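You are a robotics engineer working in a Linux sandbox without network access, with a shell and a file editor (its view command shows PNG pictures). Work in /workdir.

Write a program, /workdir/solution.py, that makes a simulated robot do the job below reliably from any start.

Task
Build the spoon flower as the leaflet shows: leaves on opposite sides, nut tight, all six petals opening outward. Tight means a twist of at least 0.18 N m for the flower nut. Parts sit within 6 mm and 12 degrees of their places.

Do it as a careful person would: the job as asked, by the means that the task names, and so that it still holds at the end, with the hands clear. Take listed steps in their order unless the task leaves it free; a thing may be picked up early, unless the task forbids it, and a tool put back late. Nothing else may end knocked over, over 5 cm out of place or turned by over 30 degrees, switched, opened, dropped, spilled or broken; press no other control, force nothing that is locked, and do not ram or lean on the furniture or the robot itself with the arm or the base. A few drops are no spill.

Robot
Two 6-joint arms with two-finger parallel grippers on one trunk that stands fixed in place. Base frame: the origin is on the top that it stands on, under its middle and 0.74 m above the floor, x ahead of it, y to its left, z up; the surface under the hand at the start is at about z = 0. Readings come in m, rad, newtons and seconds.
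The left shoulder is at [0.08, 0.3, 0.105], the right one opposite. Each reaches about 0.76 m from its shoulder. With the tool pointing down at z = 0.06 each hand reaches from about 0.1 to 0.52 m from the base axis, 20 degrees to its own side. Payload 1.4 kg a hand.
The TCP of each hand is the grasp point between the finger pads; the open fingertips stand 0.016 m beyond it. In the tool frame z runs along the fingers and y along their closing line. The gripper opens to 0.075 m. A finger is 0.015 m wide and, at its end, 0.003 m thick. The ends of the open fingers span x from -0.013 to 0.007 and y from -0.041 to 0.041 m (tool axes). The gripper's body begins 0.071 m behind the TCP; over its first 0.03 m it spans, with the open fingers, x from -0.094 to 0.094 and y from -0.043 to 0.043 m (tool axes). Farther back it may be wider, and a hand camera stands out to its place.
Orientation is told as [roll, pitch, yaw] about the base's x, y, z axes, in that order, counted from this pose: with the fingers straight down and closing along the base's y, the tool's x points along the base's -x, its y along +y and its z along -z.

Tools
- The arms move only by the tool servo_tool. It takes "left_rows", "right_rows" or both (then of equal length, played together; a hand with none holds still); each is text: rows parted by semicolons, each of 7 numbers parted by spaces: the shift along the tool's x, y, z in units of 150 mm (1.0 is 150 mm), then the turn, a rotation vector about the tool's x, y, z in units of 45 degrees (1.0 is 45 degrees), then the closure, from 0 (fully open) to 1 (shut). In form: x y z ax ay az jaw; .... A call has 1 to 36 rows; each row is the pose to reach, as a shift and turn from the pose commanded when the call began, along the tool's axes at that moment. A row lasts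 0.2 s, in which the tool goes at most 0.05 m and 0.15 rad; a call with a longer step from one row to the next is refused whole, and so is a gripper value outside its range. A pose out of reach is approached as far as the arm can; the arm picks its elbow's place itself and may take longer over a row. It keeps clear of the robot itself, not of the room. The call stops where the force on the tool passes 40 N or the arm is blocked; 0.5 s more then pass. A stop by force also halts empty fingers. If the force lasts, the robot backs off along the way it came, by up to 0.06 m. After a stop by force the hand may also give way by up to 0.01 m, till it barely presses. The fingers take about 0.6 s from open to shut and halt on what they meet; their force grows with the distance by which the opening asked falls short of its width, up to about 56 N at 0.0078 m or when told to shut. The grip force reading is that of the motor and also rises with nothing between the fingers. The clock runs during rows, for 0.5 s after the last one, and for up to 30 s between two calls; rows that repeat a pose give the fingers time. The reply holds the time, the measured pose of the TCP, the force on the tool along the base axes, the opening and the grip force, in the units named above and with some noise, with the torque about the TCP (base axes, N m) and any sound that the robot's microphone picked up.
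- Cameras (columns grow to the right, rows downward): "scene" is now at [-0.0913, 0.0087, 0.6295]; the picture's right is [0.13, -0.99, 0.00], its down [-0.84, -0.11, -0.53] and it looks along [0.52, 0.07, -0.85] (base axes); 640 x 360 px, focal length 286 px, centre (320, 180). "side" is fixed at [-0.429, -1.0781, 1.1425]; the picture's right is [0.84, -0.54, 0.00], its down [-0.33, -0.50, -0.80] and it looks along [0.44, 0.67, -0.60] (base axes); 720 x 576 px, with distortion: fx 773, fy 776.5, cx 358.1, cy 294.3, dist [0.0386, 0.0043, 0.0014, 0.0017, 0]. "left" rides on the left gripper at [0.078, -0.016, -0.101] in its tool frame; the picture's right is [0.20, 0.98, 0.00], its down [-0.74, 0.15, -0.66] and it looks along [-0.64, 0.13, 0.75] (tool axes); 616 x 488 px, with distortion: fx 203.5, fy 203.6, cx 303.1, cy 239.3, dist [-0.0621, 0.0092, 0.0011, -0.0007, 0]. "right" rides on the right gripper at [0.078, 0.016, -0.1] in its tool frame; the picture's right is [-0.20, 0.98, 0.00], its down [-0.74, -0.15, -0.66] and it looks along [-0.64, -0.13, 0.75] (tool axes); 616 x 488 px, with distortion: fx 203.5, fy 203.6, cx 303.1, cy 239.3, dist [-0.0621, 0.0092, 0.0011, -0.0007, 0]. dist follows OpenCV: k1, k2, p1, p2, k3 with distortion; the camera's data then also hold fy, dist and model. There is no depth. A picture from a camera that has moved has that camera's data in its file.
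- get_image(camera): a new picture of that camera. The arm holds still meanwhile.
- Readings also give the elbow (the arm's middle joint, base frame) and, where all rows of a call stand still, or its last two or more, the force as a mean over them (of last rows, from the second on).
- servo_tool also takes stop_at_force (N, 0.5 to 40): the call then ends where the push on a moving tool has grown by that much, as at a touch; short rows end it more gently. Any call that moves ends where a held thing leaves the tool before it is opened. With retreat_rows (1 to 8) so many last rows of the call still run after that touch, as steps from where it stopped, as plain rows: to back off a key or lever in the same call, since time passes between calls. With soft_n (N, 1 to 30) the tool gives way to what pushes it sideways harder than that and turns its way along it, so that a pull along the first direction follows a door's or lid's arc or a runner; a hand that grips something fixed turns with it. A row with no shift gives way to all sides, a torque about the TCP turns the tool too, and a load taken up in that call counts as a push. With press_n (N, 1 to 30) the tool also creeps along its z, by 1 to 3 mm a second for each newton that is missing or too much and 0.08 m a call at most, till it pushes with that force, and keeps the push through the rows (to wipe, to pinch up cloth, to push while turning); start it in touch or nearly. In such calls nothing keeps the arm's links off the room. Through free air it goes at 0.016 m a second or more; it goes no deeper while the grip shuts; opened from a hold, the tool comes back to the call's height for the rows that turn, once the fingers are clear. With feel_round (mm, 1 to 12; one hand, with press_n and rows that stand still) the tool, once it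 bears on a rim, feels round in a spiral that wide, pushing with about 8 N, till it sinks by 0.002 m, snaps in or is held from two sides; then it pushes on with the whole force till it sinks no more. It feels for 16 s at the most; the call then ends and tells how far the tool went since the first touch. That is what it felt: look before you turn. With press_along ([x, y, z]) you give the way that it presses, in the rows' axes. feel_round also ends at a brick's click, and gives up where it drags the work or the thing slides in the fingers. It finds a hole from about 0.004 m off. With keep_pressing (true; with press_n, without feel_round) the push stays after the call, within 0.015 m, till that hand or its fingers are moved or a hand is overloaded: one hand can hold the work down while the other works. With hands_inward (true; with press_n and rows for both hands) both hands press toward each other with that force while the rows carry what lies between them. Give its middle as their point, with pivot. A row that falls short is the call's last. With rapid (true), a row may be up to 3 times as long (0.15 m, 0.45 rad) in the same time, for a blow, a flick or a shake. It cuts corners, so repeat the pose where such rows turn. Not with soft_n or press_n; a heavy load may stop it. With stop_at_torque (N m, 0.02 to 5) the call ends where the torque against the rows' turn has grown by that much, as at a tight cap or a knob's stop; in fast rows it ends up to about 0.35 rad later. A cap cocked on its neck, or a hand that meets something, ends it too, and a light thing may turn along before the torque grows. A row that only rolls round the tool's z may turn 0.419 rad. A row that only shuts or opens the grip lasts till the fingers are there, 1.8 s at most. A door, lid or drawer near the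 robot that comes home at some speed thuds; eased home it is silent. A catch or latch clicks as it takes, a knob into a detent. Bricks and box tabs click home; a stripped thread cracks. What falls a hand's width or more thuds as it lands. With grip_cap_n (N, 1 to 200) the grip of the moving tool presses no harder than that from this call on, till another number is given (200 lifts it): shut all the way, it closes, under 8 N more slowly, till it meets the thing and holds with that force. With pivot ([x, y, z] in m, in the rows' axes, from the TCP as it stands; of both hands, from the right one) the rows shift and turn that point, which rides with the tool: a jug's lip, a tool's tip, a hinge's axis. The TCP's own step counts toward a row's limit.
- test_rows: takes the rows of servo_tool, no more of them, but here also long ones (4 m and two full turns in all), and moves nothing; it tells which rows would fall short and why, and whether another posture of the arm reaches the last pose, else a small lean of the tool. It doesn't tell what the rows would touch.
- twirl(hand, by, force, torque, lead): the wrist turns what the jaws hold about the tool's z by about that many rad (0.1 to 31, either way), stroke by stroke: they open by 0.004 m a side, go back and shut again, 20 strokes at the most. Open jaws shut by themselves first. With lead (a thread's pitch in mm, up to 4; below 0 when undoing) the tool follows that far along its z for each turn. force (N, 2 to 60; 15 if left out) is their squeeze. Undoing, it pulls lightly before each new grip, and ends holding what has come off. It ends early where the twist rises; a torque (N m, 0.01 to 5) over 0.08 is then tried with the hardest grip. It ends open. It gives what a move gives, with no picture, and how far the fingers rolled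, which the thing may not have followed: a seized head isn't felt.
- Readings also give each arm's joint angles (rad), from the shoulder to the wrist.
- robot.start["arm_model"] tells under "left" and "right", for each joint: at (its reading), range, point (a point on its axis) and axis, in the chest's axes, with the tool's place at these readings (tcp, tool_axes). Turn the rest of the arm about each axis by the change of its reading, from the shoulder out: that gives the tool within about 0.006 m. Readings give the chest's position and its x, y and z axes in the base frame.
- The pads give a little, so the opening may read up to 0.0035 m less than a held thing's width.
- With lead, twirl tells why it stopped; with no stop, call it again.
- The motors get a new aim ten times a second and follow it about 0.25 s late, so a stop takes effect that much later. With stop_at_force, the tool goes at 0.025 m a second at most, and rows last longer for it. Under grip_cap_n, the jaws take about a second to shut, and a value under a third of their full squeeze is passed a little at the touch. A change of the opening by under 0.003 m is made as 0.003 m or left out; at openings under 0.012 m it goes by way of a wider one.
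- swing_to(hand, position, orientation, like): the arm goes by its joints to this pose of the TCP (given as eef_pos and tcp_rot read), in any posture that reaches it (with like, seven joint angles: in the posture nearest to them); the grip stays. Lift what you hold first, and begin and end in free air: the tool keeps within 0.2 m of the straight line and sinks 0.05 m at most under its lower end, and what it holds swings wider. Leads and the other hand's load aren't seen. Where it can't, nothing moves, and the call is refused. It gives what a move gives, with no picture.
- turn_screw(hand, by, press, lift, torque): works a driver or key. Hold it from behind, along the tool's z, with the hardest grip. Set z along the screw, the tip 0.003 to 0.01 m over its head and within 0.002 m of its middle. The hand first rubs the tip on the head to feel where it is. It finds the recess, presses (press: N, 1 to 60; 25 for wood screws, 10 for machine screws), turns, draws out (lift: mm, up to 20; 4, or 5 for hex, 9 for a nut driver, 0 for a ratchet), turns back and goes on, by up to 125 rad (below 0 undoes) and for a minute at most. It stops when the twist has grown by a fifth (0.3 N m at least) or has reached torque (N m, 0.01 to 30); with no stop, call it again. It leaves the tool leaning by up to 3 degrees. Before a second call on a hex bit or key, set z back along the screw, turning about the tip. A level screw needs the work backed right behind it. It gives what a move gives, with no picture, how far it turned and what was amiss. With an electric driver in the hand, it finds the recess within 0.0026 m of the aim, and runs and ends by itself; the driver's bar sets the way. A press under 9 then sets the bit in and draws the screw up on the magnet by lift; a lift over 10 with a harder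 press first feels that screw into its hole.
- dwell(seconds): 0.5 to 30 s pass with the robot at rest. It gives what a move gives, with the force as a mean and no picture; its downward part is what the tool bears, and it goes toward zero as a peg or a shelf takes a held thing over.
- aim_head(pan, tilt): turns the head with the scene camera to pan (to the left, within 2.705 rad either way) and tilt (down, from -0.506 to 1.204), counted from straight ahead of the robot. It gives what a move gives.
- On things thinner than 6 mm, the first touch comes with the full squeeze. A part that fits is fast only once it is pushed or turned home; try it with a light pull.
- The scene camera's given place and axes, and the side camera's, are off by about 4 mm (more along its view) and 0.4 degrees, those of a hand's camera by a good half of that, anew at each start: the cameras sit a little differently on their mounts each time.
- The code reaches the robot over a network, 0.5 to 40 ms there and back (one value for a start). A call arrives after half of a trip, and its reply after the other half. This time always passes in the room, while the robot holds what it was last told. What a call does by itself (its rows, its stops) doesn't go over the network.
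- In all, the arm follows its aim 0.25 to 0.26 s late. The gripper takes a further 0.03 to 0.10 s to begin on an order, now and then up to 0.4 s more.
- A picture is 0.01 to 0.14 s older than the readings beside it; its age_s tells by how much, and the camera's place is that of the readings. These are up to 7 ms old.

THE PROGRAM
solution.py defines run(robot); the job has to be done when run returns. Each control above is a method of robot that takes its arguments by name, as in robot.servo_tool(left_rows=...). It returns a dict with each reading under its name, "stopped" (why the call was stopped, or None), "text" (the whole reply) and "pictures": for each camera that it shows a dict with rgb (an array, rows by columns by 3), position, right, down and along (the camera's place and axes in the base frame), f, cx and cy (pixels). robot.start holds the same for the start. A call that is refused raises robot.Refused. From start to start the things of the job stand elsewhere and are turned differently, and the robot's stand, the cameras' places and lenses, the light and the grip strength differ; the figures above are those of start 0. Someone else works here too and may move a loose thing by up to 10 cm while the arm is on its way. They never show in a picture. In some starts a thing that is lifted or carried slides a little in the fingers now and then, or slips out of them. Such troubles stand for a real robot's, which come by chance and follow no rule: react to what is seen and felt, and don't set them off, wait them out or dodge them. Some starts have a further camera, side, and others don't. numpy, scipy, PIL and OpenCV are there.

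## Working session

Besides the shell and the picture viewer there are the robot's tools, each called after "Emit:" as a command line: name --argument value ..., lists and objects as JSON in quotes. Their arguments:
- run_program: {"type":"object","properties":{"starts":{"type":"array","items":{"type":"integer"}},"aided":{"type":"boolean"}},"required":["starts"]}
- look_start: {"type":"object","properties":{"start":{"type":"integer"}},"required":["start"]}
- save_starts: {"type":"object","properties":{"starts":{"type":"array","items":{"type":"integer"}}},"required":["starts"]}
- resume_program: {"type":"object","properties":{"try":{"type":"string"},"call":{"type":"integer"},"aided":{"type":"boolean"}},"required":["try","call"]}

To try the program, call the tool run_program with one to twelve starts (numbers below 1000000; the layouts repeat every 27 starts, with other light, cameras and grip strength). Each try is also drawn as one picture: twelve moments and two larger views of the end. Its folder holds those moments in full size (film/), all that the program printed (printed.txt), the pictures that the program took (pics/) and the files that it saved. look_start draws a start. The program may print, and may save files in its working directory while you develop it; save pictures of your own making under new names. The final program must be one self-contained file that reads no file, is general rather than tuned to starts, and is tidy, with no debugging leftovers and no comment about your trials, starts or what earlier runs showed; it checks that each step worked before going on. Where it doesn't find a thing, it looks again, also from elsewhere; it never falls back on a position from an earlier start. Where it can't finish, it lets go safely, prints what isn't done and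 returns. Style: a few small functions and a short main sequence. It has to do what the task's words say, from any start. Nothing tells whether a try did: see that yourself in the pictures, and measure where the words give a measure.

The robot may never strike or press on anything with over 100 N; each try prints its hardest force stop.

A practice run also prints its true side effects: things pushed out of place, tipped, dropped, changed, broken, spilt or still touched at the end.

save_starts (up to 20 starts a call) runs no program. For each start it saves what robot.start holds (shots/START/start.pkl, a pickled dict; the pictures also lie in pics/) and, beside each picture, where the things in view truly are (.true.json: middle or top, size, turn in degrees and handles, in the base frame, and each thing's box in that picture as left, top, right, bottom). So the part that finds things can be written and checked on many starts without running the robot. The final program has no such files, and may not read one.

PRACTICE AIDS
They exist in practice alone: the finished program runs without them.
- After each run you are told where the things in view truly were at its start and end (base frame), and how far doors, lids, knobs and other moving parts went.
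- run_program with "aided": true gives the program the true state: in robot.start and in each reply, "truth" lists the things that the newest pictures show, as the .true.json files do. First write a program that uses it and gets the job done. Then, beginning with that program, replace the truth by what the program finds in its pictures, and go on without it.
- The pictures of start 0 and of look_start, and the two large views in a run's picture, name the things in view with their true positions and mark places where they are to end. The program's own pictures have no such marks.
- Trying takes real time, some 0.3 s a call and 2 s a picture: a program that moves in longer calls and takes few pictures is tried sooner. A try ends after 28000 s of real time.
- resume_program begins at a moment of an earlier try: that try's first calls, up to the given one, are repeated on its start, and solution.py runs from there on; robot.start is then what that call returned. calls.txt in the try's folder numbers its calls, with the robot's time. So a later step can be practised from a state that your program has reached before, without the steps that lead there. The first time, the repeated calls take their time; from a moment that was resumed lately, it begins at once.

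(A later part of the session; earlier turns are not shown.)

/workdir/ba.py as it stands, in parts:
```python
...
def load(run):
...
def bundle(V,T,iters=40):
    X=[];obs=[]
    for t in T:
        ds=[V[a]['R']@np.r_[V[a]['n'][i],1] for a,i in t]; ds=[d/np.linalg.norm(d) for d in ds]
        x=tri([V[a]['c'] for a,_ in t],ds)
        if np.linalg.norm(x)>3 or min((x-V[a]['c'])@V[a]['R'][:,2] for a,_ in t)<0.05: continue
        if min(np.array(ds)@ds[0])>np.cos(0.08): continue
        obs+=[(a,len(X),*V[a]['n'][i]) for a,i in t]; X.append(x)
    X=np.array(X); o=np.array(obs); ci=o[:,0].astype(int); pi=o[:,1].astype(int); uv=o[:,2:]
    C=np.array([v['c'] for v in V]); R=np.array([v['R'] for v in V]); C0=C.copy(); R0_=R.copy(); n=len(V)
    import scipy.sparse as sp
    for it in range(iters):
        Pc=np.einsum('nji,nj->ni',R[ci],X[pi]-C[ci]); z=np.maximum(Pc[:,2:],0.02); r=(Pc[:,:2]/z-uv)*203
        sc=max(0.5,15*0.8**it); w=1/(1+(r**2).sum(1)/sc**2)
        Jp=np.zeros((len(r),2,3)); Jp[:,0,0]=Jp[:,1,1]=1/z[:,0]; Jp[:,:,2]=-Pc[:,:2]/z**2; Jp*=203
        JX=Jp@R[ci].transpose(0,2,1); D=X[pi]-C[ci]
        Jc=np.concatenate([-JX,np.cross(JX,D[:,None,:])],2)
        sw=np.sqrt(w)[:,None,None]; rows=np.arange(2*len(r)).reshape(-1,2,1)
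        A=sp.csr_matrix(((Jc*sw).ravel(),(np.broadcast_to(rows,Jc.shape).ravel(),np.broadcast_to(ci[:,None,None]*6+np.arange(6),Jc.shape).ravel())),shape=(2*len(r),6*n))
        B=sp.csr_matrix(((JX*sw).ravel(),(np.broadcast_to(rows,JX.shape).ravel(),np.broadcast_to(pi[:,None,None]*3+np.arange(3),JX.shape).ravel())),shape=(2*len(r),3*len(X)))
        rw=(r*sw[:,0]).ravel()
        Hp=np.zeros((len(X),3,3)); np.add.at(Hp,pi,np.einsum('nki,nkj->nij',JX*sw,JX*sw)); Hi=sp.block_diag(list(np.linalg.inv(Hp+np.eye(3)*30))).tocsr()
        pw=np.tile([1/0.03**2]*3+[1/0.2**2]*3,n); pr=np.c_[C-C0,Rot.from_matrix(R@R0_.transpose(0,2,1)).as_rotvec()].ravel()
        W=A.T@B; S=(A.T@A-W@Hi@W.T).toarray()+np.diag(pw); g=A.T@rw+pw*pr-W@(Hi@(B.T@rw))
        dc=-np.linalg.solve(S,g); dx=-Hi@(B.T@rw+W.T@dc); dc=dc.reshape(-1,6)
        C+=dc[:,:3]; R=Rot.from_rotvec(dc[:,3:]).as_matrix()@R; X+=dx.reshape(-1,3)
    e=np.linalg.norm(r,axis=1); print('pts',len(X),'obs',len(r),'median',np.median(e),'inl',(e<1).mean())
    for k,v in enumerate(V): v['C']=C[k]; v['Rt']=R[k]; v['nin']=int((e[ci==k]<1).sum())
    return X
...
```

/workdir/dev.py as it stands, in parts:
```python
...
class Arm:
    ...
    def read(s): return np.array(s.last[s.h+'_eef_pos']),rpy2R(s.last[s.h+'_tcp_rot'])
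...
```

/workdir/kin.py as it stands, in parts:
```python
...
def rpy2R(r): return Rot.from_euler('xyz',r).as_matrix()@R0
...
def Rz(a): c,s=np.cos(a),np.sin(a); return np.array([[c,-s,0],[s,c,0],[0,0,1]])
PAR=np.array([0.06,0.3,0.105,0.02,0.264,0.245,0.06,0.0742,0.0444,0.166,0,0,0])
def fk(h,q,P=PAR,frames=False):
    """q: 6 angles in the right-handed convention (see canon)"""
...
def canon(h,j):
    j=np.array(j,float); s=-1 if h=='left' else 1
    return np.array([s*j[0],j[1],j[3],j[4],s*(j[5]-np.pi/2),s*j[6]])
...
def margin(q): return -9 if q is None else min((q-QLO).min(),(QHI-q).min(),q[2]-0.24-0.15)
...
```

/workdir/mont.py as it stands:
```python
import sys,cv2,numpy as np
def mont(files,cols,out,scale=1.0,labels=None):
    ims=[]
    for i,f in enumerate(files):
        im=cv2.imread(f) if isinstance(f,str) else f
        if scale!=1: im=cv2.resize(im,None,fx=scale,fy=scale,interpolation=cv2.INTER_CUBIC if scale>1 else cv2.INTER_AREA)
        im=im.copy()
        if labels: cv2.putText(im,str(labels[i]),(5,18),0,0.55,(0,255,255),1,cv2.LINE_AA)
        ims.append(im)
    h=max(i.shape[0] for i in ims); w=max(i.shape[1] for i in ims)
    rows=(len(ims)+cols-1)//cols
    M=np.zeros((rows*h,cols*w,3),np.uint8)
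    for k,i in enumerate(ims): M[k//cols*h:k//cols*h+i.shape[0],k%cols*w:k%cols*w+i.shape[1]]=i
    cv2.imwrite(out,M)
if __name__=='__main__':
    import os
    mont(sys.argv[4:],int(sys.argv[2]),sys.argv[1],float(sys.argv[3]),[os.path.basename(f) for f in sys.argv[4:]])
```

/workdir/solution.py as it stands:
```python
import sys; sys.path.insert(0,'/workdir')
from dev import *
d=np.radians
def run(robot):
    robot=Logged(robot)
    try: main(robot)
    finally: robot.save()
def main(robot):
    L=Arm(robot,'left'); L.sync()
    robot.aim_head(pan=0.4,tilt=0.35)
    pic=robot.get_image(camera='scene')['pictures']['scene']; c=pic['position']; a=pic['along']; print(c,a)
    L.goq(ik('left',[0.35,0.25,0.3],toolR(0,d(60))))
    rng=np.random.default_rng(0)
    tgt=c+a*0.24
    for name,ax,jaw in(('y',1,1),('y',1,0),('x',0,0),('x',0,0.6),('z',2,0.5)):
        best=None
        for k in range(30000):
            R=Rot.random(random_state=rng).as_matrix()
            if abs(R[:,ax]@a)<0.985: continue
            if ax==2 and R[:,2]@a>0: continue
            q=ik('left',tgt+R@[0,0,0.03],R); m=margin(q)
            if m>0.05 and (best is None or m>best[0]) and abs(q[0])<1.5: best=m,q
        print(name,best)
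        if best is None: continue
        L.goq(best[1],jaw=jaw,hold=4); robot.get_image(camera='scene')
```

View /workdir/v/a.png

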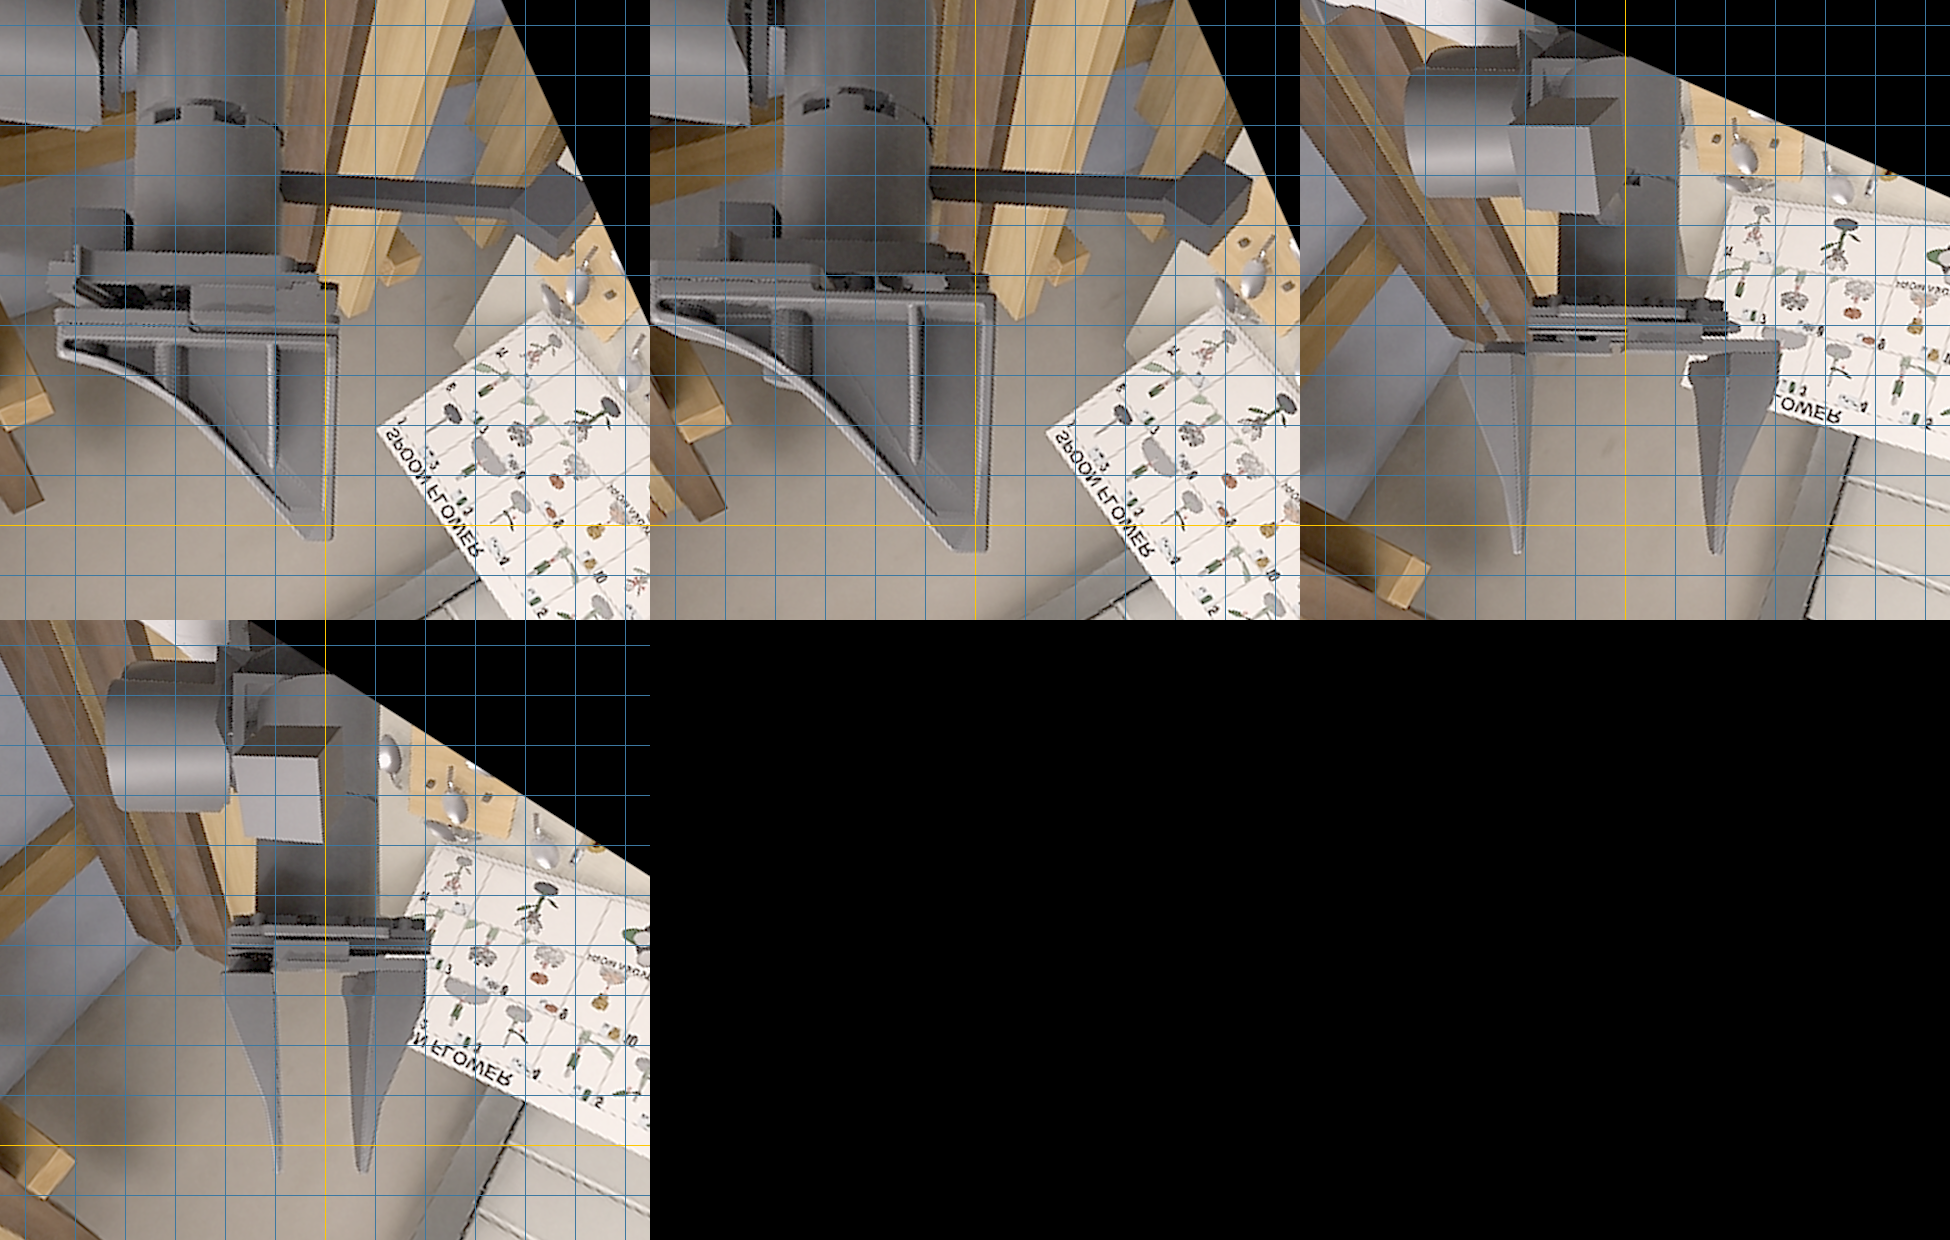

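```bash
cd /workdir
mkdir -p src; python3 - <<'E'
import pickle,glob,numpy as np
from kin import *
from scipy.optimize import least_squares
D=[]
for f in glob.glob('runs/00[5679]*/log.pkl'):
    for n,k,r in pickle.load(open(f,'rb')):
        if n=='servo_tool': h=k['h']; D.append((h,canon(h,r[h+'_joint angles']),r[h+'_eef_pos'],rpy2R(r[h+'_tcp_rot'])))
def res(P): return np.r_[np.ravel([(fk(h,q,P)[0]-p)*1e3 for h,q,p,R in D]),(P-PAR)*100]
s=least_squares(res,PAR); print(len(D),s.x.round(4),res(PAR).std(),s.fun.std())
print(np.mean([Rot.from_matrix(fk(h,q)[1].T@R).as_rotvec() for h,q,p,R in D],0))
E
cat > src/a_base.py <<'E'
"""Builds the spoon flower of the leaflet."""
import itertools

import cv2
import numpy as np
from scipy import sparse
from scipy.spatial import ConvexHull
from scipy.spatial.transform import Rotation

MM, DEG = 0.001, np.pi / 180
RNG = np.random.default_rng(0)


class Failed(Exception):
    """A step did not work."""


# ---------------------------------------------------------------- poses: 4 x 4 matrices or stacks of them

def shift(x=0.0, y=0.0, z=0.0):
    xyz = np.stack(np.broadcast_arrays(x, y, z), -1)
    T = np.tile(np.eye(4), xyz.shape[:-1] + (1, 1))
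    T[..., :3, 3] = xyz
    return T


def turn(axis, angle):
    i, j = {"x": (1, 2), "y": (2, 0), "z": (0, 1)}[axis]
    T = np.tile(np.eye(4), np.shape(angle) + (1, 1))
    T[..., i, i] = T[..., j, j] = np.cos(angle)
    T[..., j, i], T[..., i, j] = np.sin(angle), -np.sin(angle)
    return T


def twist(v):
    """The pose with shift v[:3] and rotation vector v[3:]."""
    T = shift(*v[:3])
    T[:3, :3] = Rotation.from_rotvec(v[3:]).as_matrix()
    return T


def untwist(T):
    return np.r_[T[:3, 3], Rotation.from_matrix(T[:3, :3]).as_rotvec()]


def apply(T, points):
    return np.asarray(points) @ np.swapaxes(T[..., :3, :3], -1, -2) + T[..., None, :3, 3]


def unit(v):
    return v / (np.linalg.norm(v, axis=-1, keepdims=True) + 1e-12)


def wrap(angle, period=2 * np.pi):
    return (angle + period / 2) % period - period / 2


def heading(v):
    return np.arctan2(v[..., 1], v[..., 0])


inv, norm = np.linalg.inv, np.linalg.norm
DOWN = turn("y", np.pi)


def pointing(yaw, tilt):
    """A hand with level closing line whose fingers lean from straight down toward yaw."""
    return turn("z", yaw) @ turn("y", -np.asarray(tilt)) @ DOWN


# ---------------------------------------------------------------- kinematics

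SHOULDER = {"left": np.array([0.06, 0.3, 0.105]), "right": np.array([0.06, -0.3, 0.105])}
LINKS = [shift(x=0.02), shift(z=0.264), shift(-0.06, 0, 0.245), shift(z=0.0742), shift(), shift(0.0444, 0, 0.166)]
AXES = "zyyyxz"
LOW = np.array([-2.5, -1.535, 0.36, -1.535, -1.535, -2.059])
HIGH = np.array([2.5, 2.059, 3.054, 1.535, 1.535, 2.059])


def frames(side, q):
    """The frames of the six joints and of the tool."""
    T, out = shift(*SHOULDER[side]), []
    for j in range(6):
        out.append(T @ turn(AXES[j], q[..., j]))
        T = out[-1] @ LINKS[j]
    return out + [T]


def forward(side, q):
    return frames(side, q)[-1]


def backward(side, T):
    """Joint angles for tool poses; out of reach they lie outside the limits."""
    wrist = (T @ inv(LINKS[5]))[..., :3, 3] - SHOULDER[side]
    base = heading(wrist)
    M = turn("z", -base) @ T
    pitch = wrap(np.arctan2(M[..., 0, 2], M[..., 2, 2]) - 2) + 2
    r = np.hypot(wrist[..., 0], wrist[..., 1]) - 0.02 - 0.0742 * np.sin(pitch)
    z = wrist[..., 2] - 0.0742 * np.cos(pitch)
    upper, fore = 0.264, np.hypot(0.245, 0.06)
    bend = np.arccos(np.clip((r * r + z * z - upper ** 2 - fore ** 2) / (2 * upper * fore), -1, 1))
    lean = np.arctan2(r, z) - np.arctan2(fore * np.sin(bend), upper + fore * np.cos(bend))
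    elbow = bend + np.arctan2(0.06, 0.245)
    return np.stack([base, lean, elbow, pitch - lean - elbow, -np.arcsin(np.clip(M[..., 1, 2], -1, 1)),
                     np.arctan2(M[..., 1, 0], M[..., 1, 1])], -1)


def slack(q):
    """How far the joints are from their limits."""
    return np.minimum(q - LOW, HIGH - q).min(-1)


def jacobian(side, q, point):
    """Motion (shift of the point, turn) of the hand for each joint."""
    axes = [(F[:3, "xyz".index(a)], F[:3, 3]) for F, a in zip(frames(side, q), AXES)]
    return np.array([np.r_[np.cross(a, point - o), a] for a, o in axes]).T


def sag(side, q):
    """The pattern in which the joints give under the arm's weight."""
    F = frames(side, q)
    masses = [(1.4, 1, F[1] @ shift(z=0.13)), (1.0, 2, F[2] @ shift(-0.03, 0, 0.12)), (0.8, 3, F[4]),
              (0.8, 5, F[5] @ shift(0.015, 0, 0.08))]
    torque = sum(-9.81 * m * jacobian(side, q, T[:3, 3])[2] * (np.arange(6) <= last) for m, last, T in masses)
    return torque * np.array([0, 0.05, 0.1, 0.25, 0.7, 0]) * DEG
E
cat > src/b_camera.py <<'E'
# ---------------------------------------------------------------- cameras and their calibration

MOUNT = {"left": twist([0.07816, -0.01608, -0.10106, -0.59919, -0.48825, 1.30391]),
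         "right": twist([0.07807, 0.01617, -0.10019, -0.51501, -0.63256, 1.68987])}
# An arm's errors: six joint zeros, six plays, the sag, six figures for the camera's seat.
ERROR_MEAN = np.r_[np.zeros(6), np.array([0.1, 0.03, 0.04, 0.08, 0.2, 0.25]) * DEG, 1, np.zeros(6)]
ERROR_SPREAD = np.r_[np.array([1, 1, 1, 1.3, 1.3, 2, 0.06, 0.03, 0.04, 0.06, 0.15, 0.2]) * DEG, 0.4,
                     [2 * MM] * 3, [0.25 * DEG] * 3]
JOINT_NOISE = np.array([0.06, 0.04, 0.05, 0.08, 0.12, 0.15]) * DEG


def joint_errors(side, q, play):
    """The matrix that turns an arm's errors into true minus read joint angles."""
    return np.c_[np.eye(6), -np.diag(play), sag(side, q), np.zeros((6, 6))]


class View:
    """A picture and the pose of its camera."""

    def __init__(self, picture, arm=None):
        self.rgb, self.arm = picture["rgb"], arm
        self.f = np.array([picture["f"], picture.get("fy", picture["f"])])
        self.centre = np.array([picture["cx"], picture["cy"]])
        self.dist = np.array(picture.get("dist", np.zeros(5)), float)
        self.T = shift(*picture["position"])
        self.T[:3, :3] = Rotation.from_matrix(np.c_[picture["right"], picture["down"], picture["along"]]).as_matrix()
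        if arm:
            self.q = backward(arm.side, self.T @ inv(MOUNT[arm.side]))
            self.errors = joint_errors(arm.side, self.q, arm.play)
            self.gap, self.noise = arm.gap, np.zeros(6)
            self.place()

    def place(self):
        self.hand = forward(self.arm.side, self.q + self.errors @ self.arm.errors + self.noise)
        self.T = self.hand @ self.arm.mount()

    @property
    def eye(self):
        return self.T[:3, 3]

    def project(self, points):
        """Pixels of points; those behind the camera land outside the picture."""
        P = (points - self.eye) @ self.T[:3, :3]
        z = np.maximum(P[..., 2], 1e-4)
        x, y = np.clip(P[..., 0] / z, -2.5, 2.5), np.clip(P[..., 1] / z, -2.5, 2.5)
        k1, k2, p1, p2, k3 = self.dist
        r = x * x + y * y
        k = 1 + r * (k1 + r * (k2 + r * k3))
        return np.stack([x * k + 2 * p1 * x * y + p2 * (r + 2 * x * x),
                         y * k + 2 * p2 * x * y + p1 * (r + 2 * y * y)], -1) * self.f + self.centre

    def flat(self, pixels):
        """Pixels as undistorted points at unit depth."""
        points = ((pixels - self.centre) / self.f).reshape(-1, 1, 2)
        return cv2.undistortPointsIter(points, np.eye(3), self.dist, None, None, (3, 30, 1e-9))[:, 0]

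    def rays(self, pixels):
        return unit(np.c_[self.flat(pixels), np.ones(len(pixels))]) @ self.T[:3, :3].T

    def inside(self, pixels, border=3):
        return ((pixels > border) & (pixels < np.array(self.rgb.shape[1::-1]) - 1 - border)).all(-1)


def describe(view):
    """Keypoints of all that is not the camera's own hand."""
    grey = cv2.cvtColor(view.rgb, cv2.COLOR_RGB2GRAY)
    mask = np.full_like(grey, 255)
    for solid in hand_solids(view.gap):
        outline = cv2.convexHull(view.project(apply(view.hand, solid.points)).astype(np.int32))
        cv2.fillConvexPoly(mask, outline, 0)
    keys, words = cv2.SIFT_create(1200, contrastThreshold=0.012).detectAndCompute(grey, cv2.erode(mask, np.ones((21, 21))))
    view.keys = view.flat(np.array([k.pt for k in keys]) - 0.25)
    view.words = np.sqrt(words / words.sum(1, keepdims=True))


def match(a, b):
    """Index pairs of the keypoints that two views share."""
    likeness = a.words @ b.words.T
    j, top = likeness.argmax(1), np.partition(likeness, -2, 1)[:, -2:]
    i = np.flatnonzero((1 - top[:, 1] < 0.6 * (1 - top[:, 0])) & (likeness.argmax(0)[j] == np.arange(len(j))))
    if len(i) < 15:
        return []
    fits = cv2.findEssentialMat(a.keys[i], b.keys[j[i]], np.eye(3), cv2.USAC_MAGSAC, 0.999, 0.7 / a.f[0])[1]
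    i = i[:0] if fits is None else i[fits[:, 0] > 0]
    return list(zip(i, j[i])) if len(i) >= 12 else []


def meet(eyes, rays):
    """The point nearest to all rays."""
    across = np.eye(3) - rays[:, :, None] * rays[:, None, :]
    return np.linalg.solve(across.sum(0) + 1e-9 * np.eye(3), np.einsum("nij,nj->i", across, eyes))


def landmarks(views):
    """Points seen in three or more views, and the rows (view, point, x, y) of their sightings."""
    for view in views:
        describe(view)
    start = np.cumsum([0] + [len(v.keys) for v in views])
    pairs = np.array([(start[a] + i, start[b] + j) for a, b in itertools.combinations(range(len(views)), 2)
                      if views[a].T[:3, 2] @ views[b].T[:3, 2] > 0.4 for i, j in match(views[a], views[b])])
    graph = sparse.coo_matrix((np.ones(len(pairs)), pairs.T), (start[-1], start[-1]))
    label = sparse.csgraph.connected_components(graph, directed=False)[1]
    owner = np.repeat(np.arange(len(views)), np.diff(start))
    keys, T = np.vstack([v.keys for v in views]), np.array([v.T for v in views])[owner]
    rays = unit(np.einsum("nij,nj->ni", T[:, :3, :3], np.c_[keys, np.ones(len(keys))]))
    points, seen = [], []
    for group in np.flatnonzero(np.bincount(label) >= 3):
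        k = np.flatnonzero(label == group)
        point = meet(T[k, :3, 3], rays[k])
        ahead = (unit(point - T[k, :3, 3]) * rays[k]).sum(1).min() > 0.98
        if len(set(owner[k])) == len(k) and ahead and norm(point) < 3 and (rays[k] @ rays[k].T).min() < np.cos(0.08):
            seen += [(owner[i], len(points), *keys[i]) for i in k]
            points.append(point)
    return np.array(points), np.array(seen)


def blocks(values, columns, width):
    """A sparse matrix with one block of values in each block row."""
    return sparse.bsr_matrix((values, columns, np.arange(len(values) + 1)),
                             (len(values) * values.shape[1], width * values.shape[2])).tocsr()


def calibrate(arms, views):
    """Finds the arms' errors by bundle adjustment and returns the median miss in pixels."""
    points, seen = landmarks(views)
    cam, pt, n, m = seen[:, 0].astype(int), seen[:, 1].astype(int), len(views), len(ERROR_MEAN)
    weight = 1 / np.r_[np.tile(ERROR_SPREAD, len(arms)), np.tile(JOINT_NOISE, n)] ** 2
    for step in range(30):
        T = np.array([v.T for v in views])[cam]
        reach = points[pt] - T[:, :3, 3]
        P = np.einsum("nji,nj->ni", T[:, :3, :3], reach)
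        z, f = np.maximum(P[:, 2:], 0.02), views[0].f[0] / 0.3
        miss = (P[:, :2] / z - seen[:, 2:]) * f
        trust = 1 / np.sqrt(1 + (miss ** 2).sum(1, keepdims=True) / max(1.5, 40 * 0.8 ** step) ** 2)
        J = (np.eye(3)[:2] - (P[:, :2] / z)[:, :, None] * [0, 0, 1]) * (f * trust / z)[:, :, None]
        J = J @ np.swapaxes(T[:, :3, :3], 1, 2)
        motion = np.zeros((n, 6, len(weight)))
        for k, v in enumerate(views):
            joints, first = jacobian(v.arm.side, v.q, v.eye), m * arms.index(v.arm)
            motion[k, :, first:first + m] = joints @ v.errors
            motion[k, :, first + m - 6:first + m] = np.kron(np.eye(2), v.T[:3, :3])
            motion[k, :, m * len(arms) + 6 * k:][:, :6] = joints
        A, B = blocks(np.dstack([-J, np.cross(J, reach[:, None])]), cam, n), blocks(J, pt, len(points))
        own = np.tile(300 * np.eye(3), (len(points), 1, 1))
        np.add.at(own, pt, np.swapaxes(J, 1, 2) @ J)
        C, W, r = blocks(inv(own), np.arange(len(points)), len(points)), A.T @ B, (miss * trust).ravel()
        M = motion.reshape(6 * n, -1)
        state = np.concatenate([a.errors - ERROR_MEAN for a in arms] + [v.noise for v in views])
        change = -np.linalg.solve(M.T @ (A.T @ A - W @ C @ W.T).toarray() @ M + np.diag(weight),
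                                  M.T @ (A.T @ r - W @ (C @ (B.T @ r))) + weight * state)
        points -= (C @ (B.T @ r + W.T @ (M @ change))).reshape(-1, 3)
        for k, arm in enumerate(arms):
            arm.errors = arm.errors + change[m * k:m * k + m]
        for view, noise in zip(views, change[m * len(arms):].reshape(n, 6)):
            view.noise = view.noise + noise
            view.place()
    return np.median(norm(miss, axis=1)) * 0.3, points
E
cat > src/c_shapes.py <<'E'
# ---------------------------------------------------------------- shapes, in millimetres

class Solid:
    """A convex body with points along its edges."""

    def __init__(self, points, pitch=2.0):
        self.points = np.asarray(points, float) * MM
        hull = ConvexHull(self.points)
        self.planes = np.unique(hull.equations.round(7), axis=0)
        rows = []
        for a, (corners, neighbours) in enumerate(zip(hull.simplices, hull.neighbors)):
            for k, b in enumerate(neighbours):
                if a < b and hull.equations[a, :3] @ hull.equations[b, :3] < 0.99999:
                    p, q = self.points[np.delete(corners, k)]
                    n = max(1, round(norm(q - p) / (pitch * MM)))
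                    rows += [(p + (q - p) * (i + 0.5) / n, unit(q - p), *hull.equations[[a, b], :3]) for i in range(n)]
        self.edges = np.array(rows)

    def hides(self, eye, points, margin):
        """Which of the points lie behind this body, grown by the margin."""
        height = self.planes[:, :3] @ eye + self.planes[:, 3] - margin
        rate = (points - eye) @ self.planes[:, :3].T
        with np.errstate(divide="ignore", invalid="ignore"):
            t = -height / rate
        return np.where(rate < 0, t, 0).max(1) < np.where(rate >= 0, t, 1).min(1).clip(max=1)


def box(x, y, z):
    return np.array(list(itertools.product(x, y, z)), float)


def ring(radius, z, n=24, phase=0.0):
    angle = phase + np.arange(n) * 2 * np.pi / n
    return np.c_[radius * np.cos(angle), radius * np.sin(angle), np.full(n, z)]


def drum(radius, low, high, n=24, phase=0.0):
    return np.r_[ring(radius, low, n, phase), ring(radius, high, n, phase)]


FINGER = np.array([(4, 0, 10), (-11, 0, 10), (4, 3, 10), (-11, 3, 10), (4, 0, -72), (4, 23, -72),
                   (-85, 0, -72), (-85, 23, -72)], float)
PALM = Solid(box((-105, 5), (-45, 45), (-110, -68)), 20)
WRIST = Solid(drum(31, -200, -105, 12) - [44.4, 0, 0], 20)


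def hand_solids(gap):
    finger = FINGER + [0, gap / 2 / MM, 0]
    return [Solid(finger, 20), Solid(finger * [1, -1, 1], 20), PALM, WRIST]
E
cat > build.py <<'E'
import glob,sys
def text(extra=''):
    return '\n\n'.join(open(f).read() for f in sorted(glob.glob('/workdir/src/*.py')))+extra
if __name__=='__main__':
    extra=''.join('\n\n'+open(f).read() for f in sys.argv[1:])
    open('/workdir/solution.py','w').write(text(extra))
E
cat > core.py <<'E'
import glob
for _f in sorted(glob.glob('/workdir/src/*.py')): exec(compile(open(_f).read(),_f,'exec'))
np.set_printoptions(precision=2,suppress=True,linewidth=200)
E
cat > old_views.py <<'E'
from core import *
import pickle,kin
class FakeArm:
    def __init__(s,side): s.side=side; s.errors=ERROR_MEAN.copy(); s.play=np.zeros(6); s.gap=0.075; s.q=None
    def mount(s): return MOUNT[s.side]@twist(s.errors[-6:])
def load_old(run,arms):
    L=pickle.load(open(run+'/log.pkl','rb')); V=[]
    for i,(n,k,r) in enumerate(L):
        if n=='get_image':
            if k['camera'] in arms:
                p=dict(r['pictures'][k['camera']],rgb=cv2.imread(f'{run}/im/{i:04d}.png')[:,:,::-1].copy()); v=View(p,arms[k['camera']]); v.i=i; v.k=k; V.append(v)
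        else:
            for h,a in arms.items():
                q=kin.canon(h,r[h+'_joint angles']); a.gap=r[h+'_finger_gap']
                if a.q is not None: a.play=np.clip(a.play+(q-a.q)/(0.25*DEG),-1,1)
                a.q=q
    return V
if __name__=='__main__':
    import time
    arms={h:FakeArm(h) for h in('left','right')}
    V=load_old('runs/005_start25',arms)+load_old('runs/006_start25',arms)
    for sub in(V[0:70:4],V[1:70:4],V[2:70:4],V):
        for a in arms.values(): a.errors=ERROR_MEAN.copy()
        for v in V: v.noise[:]=0; v.place()
        t=time.time(); e,X=calibrate(list(arms.values()),sub); print(len(sub),e,len(X),time.time()-t)
        for a in arms.values(): print(a.side,a.errors[:12]/DEG,a.errors[12],a.errors[13:16]/MM,a.errors[16:]/DEG)
        print('noise',np.std([v.noise for v in sub],0)/DEG)
    pickle.dump((arms,V,X),open('cal25.pkl','wb'))
E
python3 old_views.py
```

```text
389 [ 0.06    0.3     0.105   0.0199  0.264   0.2451  0.06    0.074   0.044
  0.1662 -0.     -0.      0.    ] 0.304403043621328 0.2400229484071369
[-1.14937344e-04 -2.41259212e-04  8.56481358e-05]
18 0.22290484268257502 664 3.6766622066497803
left [-1.21  0.42 -0.61  0.55 -1.84 -2.6   0.14  0.03 -0.01  0.02  0.18  0.18] 1.1284673890361787 [1.48 2.81 2.35] [0.13 0.15 0.01]
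right [-0.4   0.06  0.19  1.25  0.4   0.48  0.14  0.04  0.02  0.06  0.08  0.17] 0.980463600627767 [ 3.65 -2.18  0.95] [-0.19  0.12 -0.06]
noise [0.02 0.02 0.01 0.03 0.04 0.05]
18 0.18950379598776299 744 3.5333433151245117
left [-1.1   0.54 -0.87  0.99 -1.89 -2.52  0.14  0.04  0.02  0.07  0.19  0.21] 0.9503797902417752 [1.09 3.95 2.01] [ 0.16  0.1  -0.  ]
right [-0.19  0.24 -0.09  1.55  0.45  0.71  0.14  0.03  0.06  0.06  0.15  0.13] 0.8330153316377139 [ 3.59 -1.51  0.93] [-0.18  0.17 -0.01]
noise [0.03 0.02 0.02 0.02 0.05 0.06]
17 0.21001032631405775 693 3.4605298042297363
left [-1.33  0.8  -1.3   0.94 -1.81 -2.63  0.15  0.04  0.04  0.04  0.08  0.14] 1.0963611544157361 [0.95 4.15 0.76] [0.18 0.3  0.16]
right [-0.46  0.07 -0.06  1.58  0.4   0.66  0.06  0.02  0.04  0.07  0.17  0.05] 0.9653580193361915 [ 3.65 -0.58  0.3 ] [-0.11  0.1  -0.06]
noise [0.02 0.02 0.03 0.03 0.04 0.05]
90 0.3131616456773512 1966 65.10298085212708
left [-1.2   0.61 -0.82  0.72 -1.82 -2.64  0.16  0.02 -0.01  0.06  0.15  0.14] 1.0083811655266286 [1.52 3.17 1.94] [0.17 0.12 0.09]
right [-0.4   0.34 -0.34  1.63  0.44  0.55  0.15  0.02  0.    0.08  0.12  0.12] 0.9892770375771232 [ 3.33 -1.95  0.74] [-0.17  0.21 -0.03]
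noise [0.04 0.03 0.03 0.06 0.06 0.09]
```

```bash
cd /workdir; sed -i 's/shift(z=0.0742), shift(), shift(0.0444, 0, 0.166)/shift(z=0.074), shift(), shift(0.044, 0, 0.1662)/; s/0\.0742/0.074/g' src/a_base.py; sed -i 's/\[44.4, 0, 0\]/[44, 0, 0]/' src/c_shapes.py; sed -i 's/0.0742,0.0444,0.166,/0.074,0.044,0.1662,/' kin.py
cat > src/d_fit.py <<'E'
# ---------------------------------------------------------------- fitting shapes to the edges in pictures

def tones(view):
    """Lightness and two colour channels, all independent of the exposure."""
    if not hasattr(view, "tones"):
        log = np.log(cv2.GaussianBlur(view.rgb.astype(np.float32), (0, 0), 0.7) + 12)
        r, g, b = cv2.split(log)
        colour = cv2.GaussianBlur(np.dstack([2 * (r - g), r + g - 2 * b]), (0, 0), 0.6)
        view.tones = np.dstack([(r + 2 * g + b) / 4, colour])
    return view.tones


def sample(image, pixels):
    flat = pixels.reshape(-1, 2).astype(np.float32)
    flat = np.pad(flat, ((0, -len(flat) % 512 or 512 * (not len(flat))), (0, 0))).reshape(-1, 512, 2)
    values = cv2.remap(image, flat, None, cv2.INTER_LINEAR, borderMode=cv2.BORDER_REPLICATE)
    return values.reshape(flat.size // 2, -1)[:pixels.size // 2].reshape(pixels.shape[:-1] + image.shape[2:])


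def outline(shape, T, view, screens=()):
    """Points (in the shape's frame) of the edges that the view shows, and their normals in the picture."""
    eye = apply(inv(T), view.eye)[0]
    point, along, left, right = np.swapaxes(shape.edges, 0, 1)
    a, b = ((eye - point) * left).sum(1) > 0, ((eye - point) * right).sum(1) > 0
    keep = (a != b) | (a & b & ((left * right).sum(1) < 0.7))
    point, along = point[keep], along[keep]
    keep = view.inside(view.project(apply(T, point)))
    for solid in shape.solids:
        keep &= ~solid.hides(eye, point, -0.1 * MM)
    for solids, S in list(screens) + ([(hand_solids(view.gap), view.hand)] if view.arm else []):
        for solid in solids:
            keep &= ~solid.hides(apply(inv(S), view.eye)[0], apply(inv(S) @ T, point), 0.8 * MM)
    point, along = point[keep], along[keep]
    step = view.project(apply(T, point + along * MM)) - view.project(apply(T, point))
    return point, unit(step)[:, ::-1] * [1, -1]


def nearest_edges(view, pixels, normals, reach):
    """How far along its normal each pixel is from an edge, and how clear that edge is (0 to 1)."""
    offsets = np.arange(-reach - 1, reach + 1.01, 0.5)
    strip = sample(tones(view), pixels[:, None] + offsets[:, None] * normals[:, None])
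    slope = norm(strip[:, 2:] - strip[:, :-2], axis=-1)
    peak = (slope[:, 1:-1] >= slope[:, :-2]) & (slope[:, 1:-1] >= slope[:, 2:])
    merit = peak * np.sqrt(slope[:, 1:-1]) * np.exp(-0.7 * (offsets[2:-2] / reach) ** 2)
    i, k = np.arange(len(pixels)), merit.argmax(1) + 1
    before, at, after = slope[i, k - 1], slope[i, k], slope[i, k + 1]
    between = np.clip(0.5 * (before - after) / (before - 2 * at + after - 1e-9), -0.5, 0.5)
    return offsets[k + 1] + 0.5 * between, peak[i, k - 1] * at ** 2 / (at ** 2 + 0.04 ** 2)


def fit(shape, T, views, spread, reaches=(4, 3, 2, 2, 1.5, 1.5), screens=()):
    """Refines a pose. The spread tells how far it may move along and about its own axes.
    Returns the pose and the share of the edges that were found."""
    start, weight = T, 1 / np.asarray(spread) ** 2
    for reach in reaches:
        H, g, found = np.diag(weight), -weight * untwist(inv(start) @ T), [np.zeros(1)]
        for view in views:
            point, normal = outline(shape, T, view, screens)
            pixels = view.project(apply(T, point))
            miss, clear = nearest_edges(view, pixels, normal, reach)
            J = np.stack([((view.project(apply(T @ twist(d), point)) - pixels) * normal).sum(1) / 1e-5
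                          for d in np.eye(6) * 1e-5], 1)
            trust = clear / (1 + (miss / (0.35 * reach)) ** 2) ** 2
            H, g = H + J.T @ (J * trust[:, None]) / 0.7 ** 2, g + J.T @ (trust * miss) / 0.7 ** 2
            found.append(clear * np.exp(-0.5 * (miss / 0.6) ** 2))
        T = T @ twist(np.linalg.solve(H, g))
    return T, np.concatenate(found).mean()
E
cat >> src/c_shapes.py <<'E'


class Shape:
    """A part: convex solids and the rims of the holes in their tops."""

    def __init__(self, solids, rims=()):
        self.solids = [Solid(points) for points in solids]
        self.points = np.vstack([s.points for s in self.solids])
        lids = [Solid(np.r_[rim, rim - [0, 0, 1]], 1.5).edges for rim in rims]
        self.edges = np.vstack([s.edges for s in self.solids] + [e[e[:, 0, 2] > e[:, 0, 2].max() - 1e-6] for e in lids])


def bar(p, q, width, thickness):
    """A bar between two points (x, z)."""
    across = unit(np.array([q[1] - p[1], 0, p[0] - q[0]])) * thickness / 2
    return [np.array([x, y, z]) + side * across for x, z in (p, q) for y in (-width / 2, width / 2) for side in (-1, 1)]


def bowl(middle, rise, length=55, width=36, egg=0.15, depth=7):
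    """A spoon's bowl whose rim has that middle (x, z) and rises by that many degrees along x."""
    x, y, _ = ring(1, 0, 36).T
    rim = np.c_[x * length / 2, y * width / 2 * (1 - egg * x), 0 * x]
    points = np.vstack([rim * k - [0, 0, depth * (1 - k * k)] for k in (1, 0.75, 0.4)])
    return apply(shift(middle[0], 0, middle[1]) @ turn("y", -rise * DEG), points)
E
sed -i 's/^def hand_solids(gap):/@functools.lru_cache(64)\ndef hand_solids(gap):/' src/c_shapes.py; sed -i 's/^import itertools/import functools\nimport itertools/' src/a_base.py
cat > viz.py <<'E'
from core import *
from mont import mont
def crop(v,tgt,half=0.04,size=380,marks=(),gamma=0.8):
    """upright virtual view centred on tgt; marks: list of (points3d,colour)"""
    tgt=np.array(tgt,float); z=unit(tgt-v.eye); dist=norm(tgt-v.eye); x=unit(np.cross(z,[0,0,1.])); y=np.cross(z,x)
    u=(np.arange(size)-size/2+.5)/(size/2)*half; U,W=np.meshgrid(u,u)
    px=v.project(tgt+U[...,None]*x+W[...,None]*y).astype(np.float32)
    im=cv2.remap(np.ascontiguousarray(v.rgb[:,:,::-1]),px[...,0],px[...,1],cv2.INTER_CUBIC); im=(255*(im/255.)**gamma).astype(np.uint8)
    for P,c in marks:
        d=np.atleast_2d(P)-v.eye; s=dist/(d@z); a=((d@x)*s/half*size/2+size/2-.5); b=((d@y)*s/half*size/2+size/2-.5)
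        for i,j in zip(a,b):
            if abs(i)<1e4 and abs(j)<1e4: cv2.circle(im,(int(i*16),int(j*16)),14,c,-1,cv2.LINE_AA,4)
    return im
def over(v,shape,T,half=0.04,size=380,tgt=None,screens=()):
    tgt=apply(T,shape.points.mean(0))[0] if tgt is None else tgt
    return crop(v,tgt,half,size,[(apply(T,outline(shape,T,v,screens)[0]),(0,0,255))])
E
cat > shapefit.py <<'E'
from viz import *
from old_views import FakeArm
import pickle,sys
arms,V,X=pickle.load(open('cal25.pkl','rb'))
by={v.i:v for v in V[70:]}
def sockets(r,a,b,z0,z1): return [apply(turn('z',k*np.pi/3),box((r-a/2,r+a/2),(-b/2,b/2),(z0,z1))) for k in range(6)]
H=np.pi/6
def holder(p): return Shape([drum(p[0],0,p[1],36),drum(p[2],p[1],p[3],6,H)]+sockets(p[4],p[5],p[6],p[1],p[7]),[ring(p[8],p[3],6,H)]+[s[1::2] for s in sockets(p[4],p[9],p[10],0,p[7])])
def petal(p): return Shape([box((-p[0]/2,p[0]/2),(-p[1]/2,p[1]/2),(0,p[2])),bar((0,p[2]),(p[3],p[4]),p[1]*0.9,p[0]),bowl(p[5:7],p[7],*p[8:12])])
def leaf(p): return Shape([drum(p[0],0,p[1],6,H),bar((9,p[2]),(p[3],p[4]),6,3),bowl(p[5:7],p[7],*p[8:12])],[ring(p[12],p[1],6,H)])
def stem(p): return Shape([drum(p[0],100,p[1],6,H),np.r_[drum(p[2],p[1],188,24),ring(p[2]-1,189)]])
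def nut(p): return Shape([drum(p[0],0,p[1]),np.r_[drum(p[2],p[1]+1,25),drum(p[2]-1,p[1],26)]],[ring(p[3],26)])
def sleeve(p): return Shape([drum(p[0],0,36)],[ring(p[1],36)])
def joint(make,p,inst,iters=14,sp=1.5):
    p=np.array(p,float); p0=p.copy(); n=len(p); Ts=[t for t,_,_ in inst]
    for it in range(iters):
        reach=max(2,7-it*0.7); S=make(p); Ss=[make(p+0.01*e) for e in np.eye(n)]
        N=n+6*len(inst); Hh=np.diag(np.r_[np.ones(n)/sp**2,np.concatenate([1/np.array(s)**2 for _,_,s in inst])]); g=-Hh@np.r_[p-p0,np.concatenate([untwist(inv(t0)@t) for (t0,_,_),t in zip(inst,Ts)])]
        for k,(_,vs,_) in enumerate(inst):
            for v in vs:
                T=Ts[k]; pt,nr=outline(S,T,v); px=v.project(apply(T,pt)); miss,cl=nearest_edges(v,px,nr,reach); J=np.zeros((len(pt),N))
                from scipy.spatial import cKDTree
                for j,s in enumerate(Ss):
                    q=s.edges[cKDTree(s.edges[:,0]).query(pt)[1],0]; q=np.where(norm(q-pt,axis=1,keepdims=True)<1e-4,q,pt); J[:,j]=((v.project(apply(T,q))-px)*nr).sum(1)/0.01
                for j,d in enumerate(np.eye(6)*1e-5): J[:,n+6*k+j]=((v.project(apply(T@twist(d),pt))-px)*nr).sum(1)/1e-5
                w=cl/(1+(miss/(0.35*reach))**2)**2; Hh+=J.T@(J*w[:,None]); g+=J.T@(w*miss)
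        d=np.linalg.solve(Hh,g); p+=d[:n]; Ts=[t@twist(d[n+6*k:n+6*k+6]) for k,t in enumerate(Ts)]
    return p,Ts
def truthT(c,yaw,tilt,cen): return shift(*c)@turn('z',yaw*DEG)@turn('y',tilt*DEG)@shift(*(-np.array(cen)*MM))
if __name__=='__main__':
  free=[2*MM]*3+[2*DEG]*3; up=[3*MM,3*MM,2*MM,1*DEG,1*DEG,10*DEG]; ims=[]
  jobs={'holder':(holder,[26,4,12.5,18,20.5,6.5,10,18,5,4,7.5],[(truthT([0.315,-0.252,0.009],-32+0,0,[0,0,9]),[by[59],by[63],by[67]],up)],0.035),
  'stem':(stem,[4.6,169,4],[(shift(0.36,0.095,0)@turn('z',-np.pi/2),[by[39],by[47],by[51]],up)],0.03),
  'nut':(nut,[8,14,12.5,4],[(shift(0.462,0.095,0),[by[97]],up)],0.025),
  'sleeve':(sleeve,[8,5.2],[(shift(0.304,-0.023,0.01),[by[73],by[77]],up)],0.025),
  'petal':(petal,[3,6,24,9,35,25.5,55,54,55,36,0.15,7],[(truthT([0.452,0.284,0.013],-15,58,[20.5,0,38.5]),[by[21],by[25],by[29],by[33]],free)],0.055),
  'leaf':(leaf,[11,12,6,32,18,58,31,30,55,36,0.15,7,5],[(truthT([0.197,0.145,0.012],96,20,[38,0,23]),[by[7],by[11],by[15]],free),(truthT([0.434,-0.151,0.022],9,20,[38,0,23]),[by[83],by[87],by[91]],free)],0.06)}
  for nm in sys.argv[2:]:
    make,p,inst,half=jobs[nm]
    p,Ts=joint(make,p,inst,int(sys.argv[1])); print(nm,p)
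    for T,(T0,vs,_) in zip(Ts,inst):
        print('  ',T[:3,3]/MM,untwist(inv(T0)@T)/([MM]*3+[DEG]*3),np.ptp(make(p).points,axis=0)/MM)
        ims+=[over(v,make(p),T,half,460,tgt=[0.36,0.095,0.175] if nm=='stem' else None) for v in vs]
  mont(ims,4,'v/a.png')
E
python3 shapefit.py 14 holder stem nut sleeve petal leaf
```

```text
holder [25.63  4.07 12.25 18.04 20.44  5.6  10.52 18.63  4.82  4.63  7.78]
   [ 314.59 -252.52   -0.12] [-0.08 -0.66 -0.12 -0.38 -0.35 -1.04] [51.26 51.26 18.63]
stem [  4.17 169.34   3.44]
   [359.77  96.65  -0.2 ] [-1.65 -0.23 -0.2   0.14  0.23 -5.37] [ 7.23  8.34 89.  ]
nut [ 7.27 13.32 11.99  4.93]
   [461.71  95.44  -0.29] [-0.29  0.44 -0.29  0.18  0.02 -1.39] [23.98 23.98 26.  ]
sleeve [8.35 5.29]
   [303.64 -22.33   9.36] [-0.36  0.67 -0.64  0.31  0.67  0.9 ] [16.7 16.7 36. ]
petal [ 2.73  6.34 24.24  9.37 34.93 25.05 55.49 53.76 55.31 35.3   0.23  7.  ]
   [409.76 295.33  10.4 ] [-0.47  0.01  0.03  0.74  1.03  0.47] [42.76 36.17 77.79]
leaf [10.98 11.69  6.17 32.7  17.02 57.8  31.21 29.94 55.39 36.65  0.14  7.    5.49]
   [200.78 101.79   3.84] [0.04 0.76 0.5  0.54 0.05 0.07] [91.31 36.98 45.03]
   [ 390.72 -158.     13.82] [-0.4  -0.14  0.32 -0.26  0.92  0.34] [91.31 36.98 45.03]
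```

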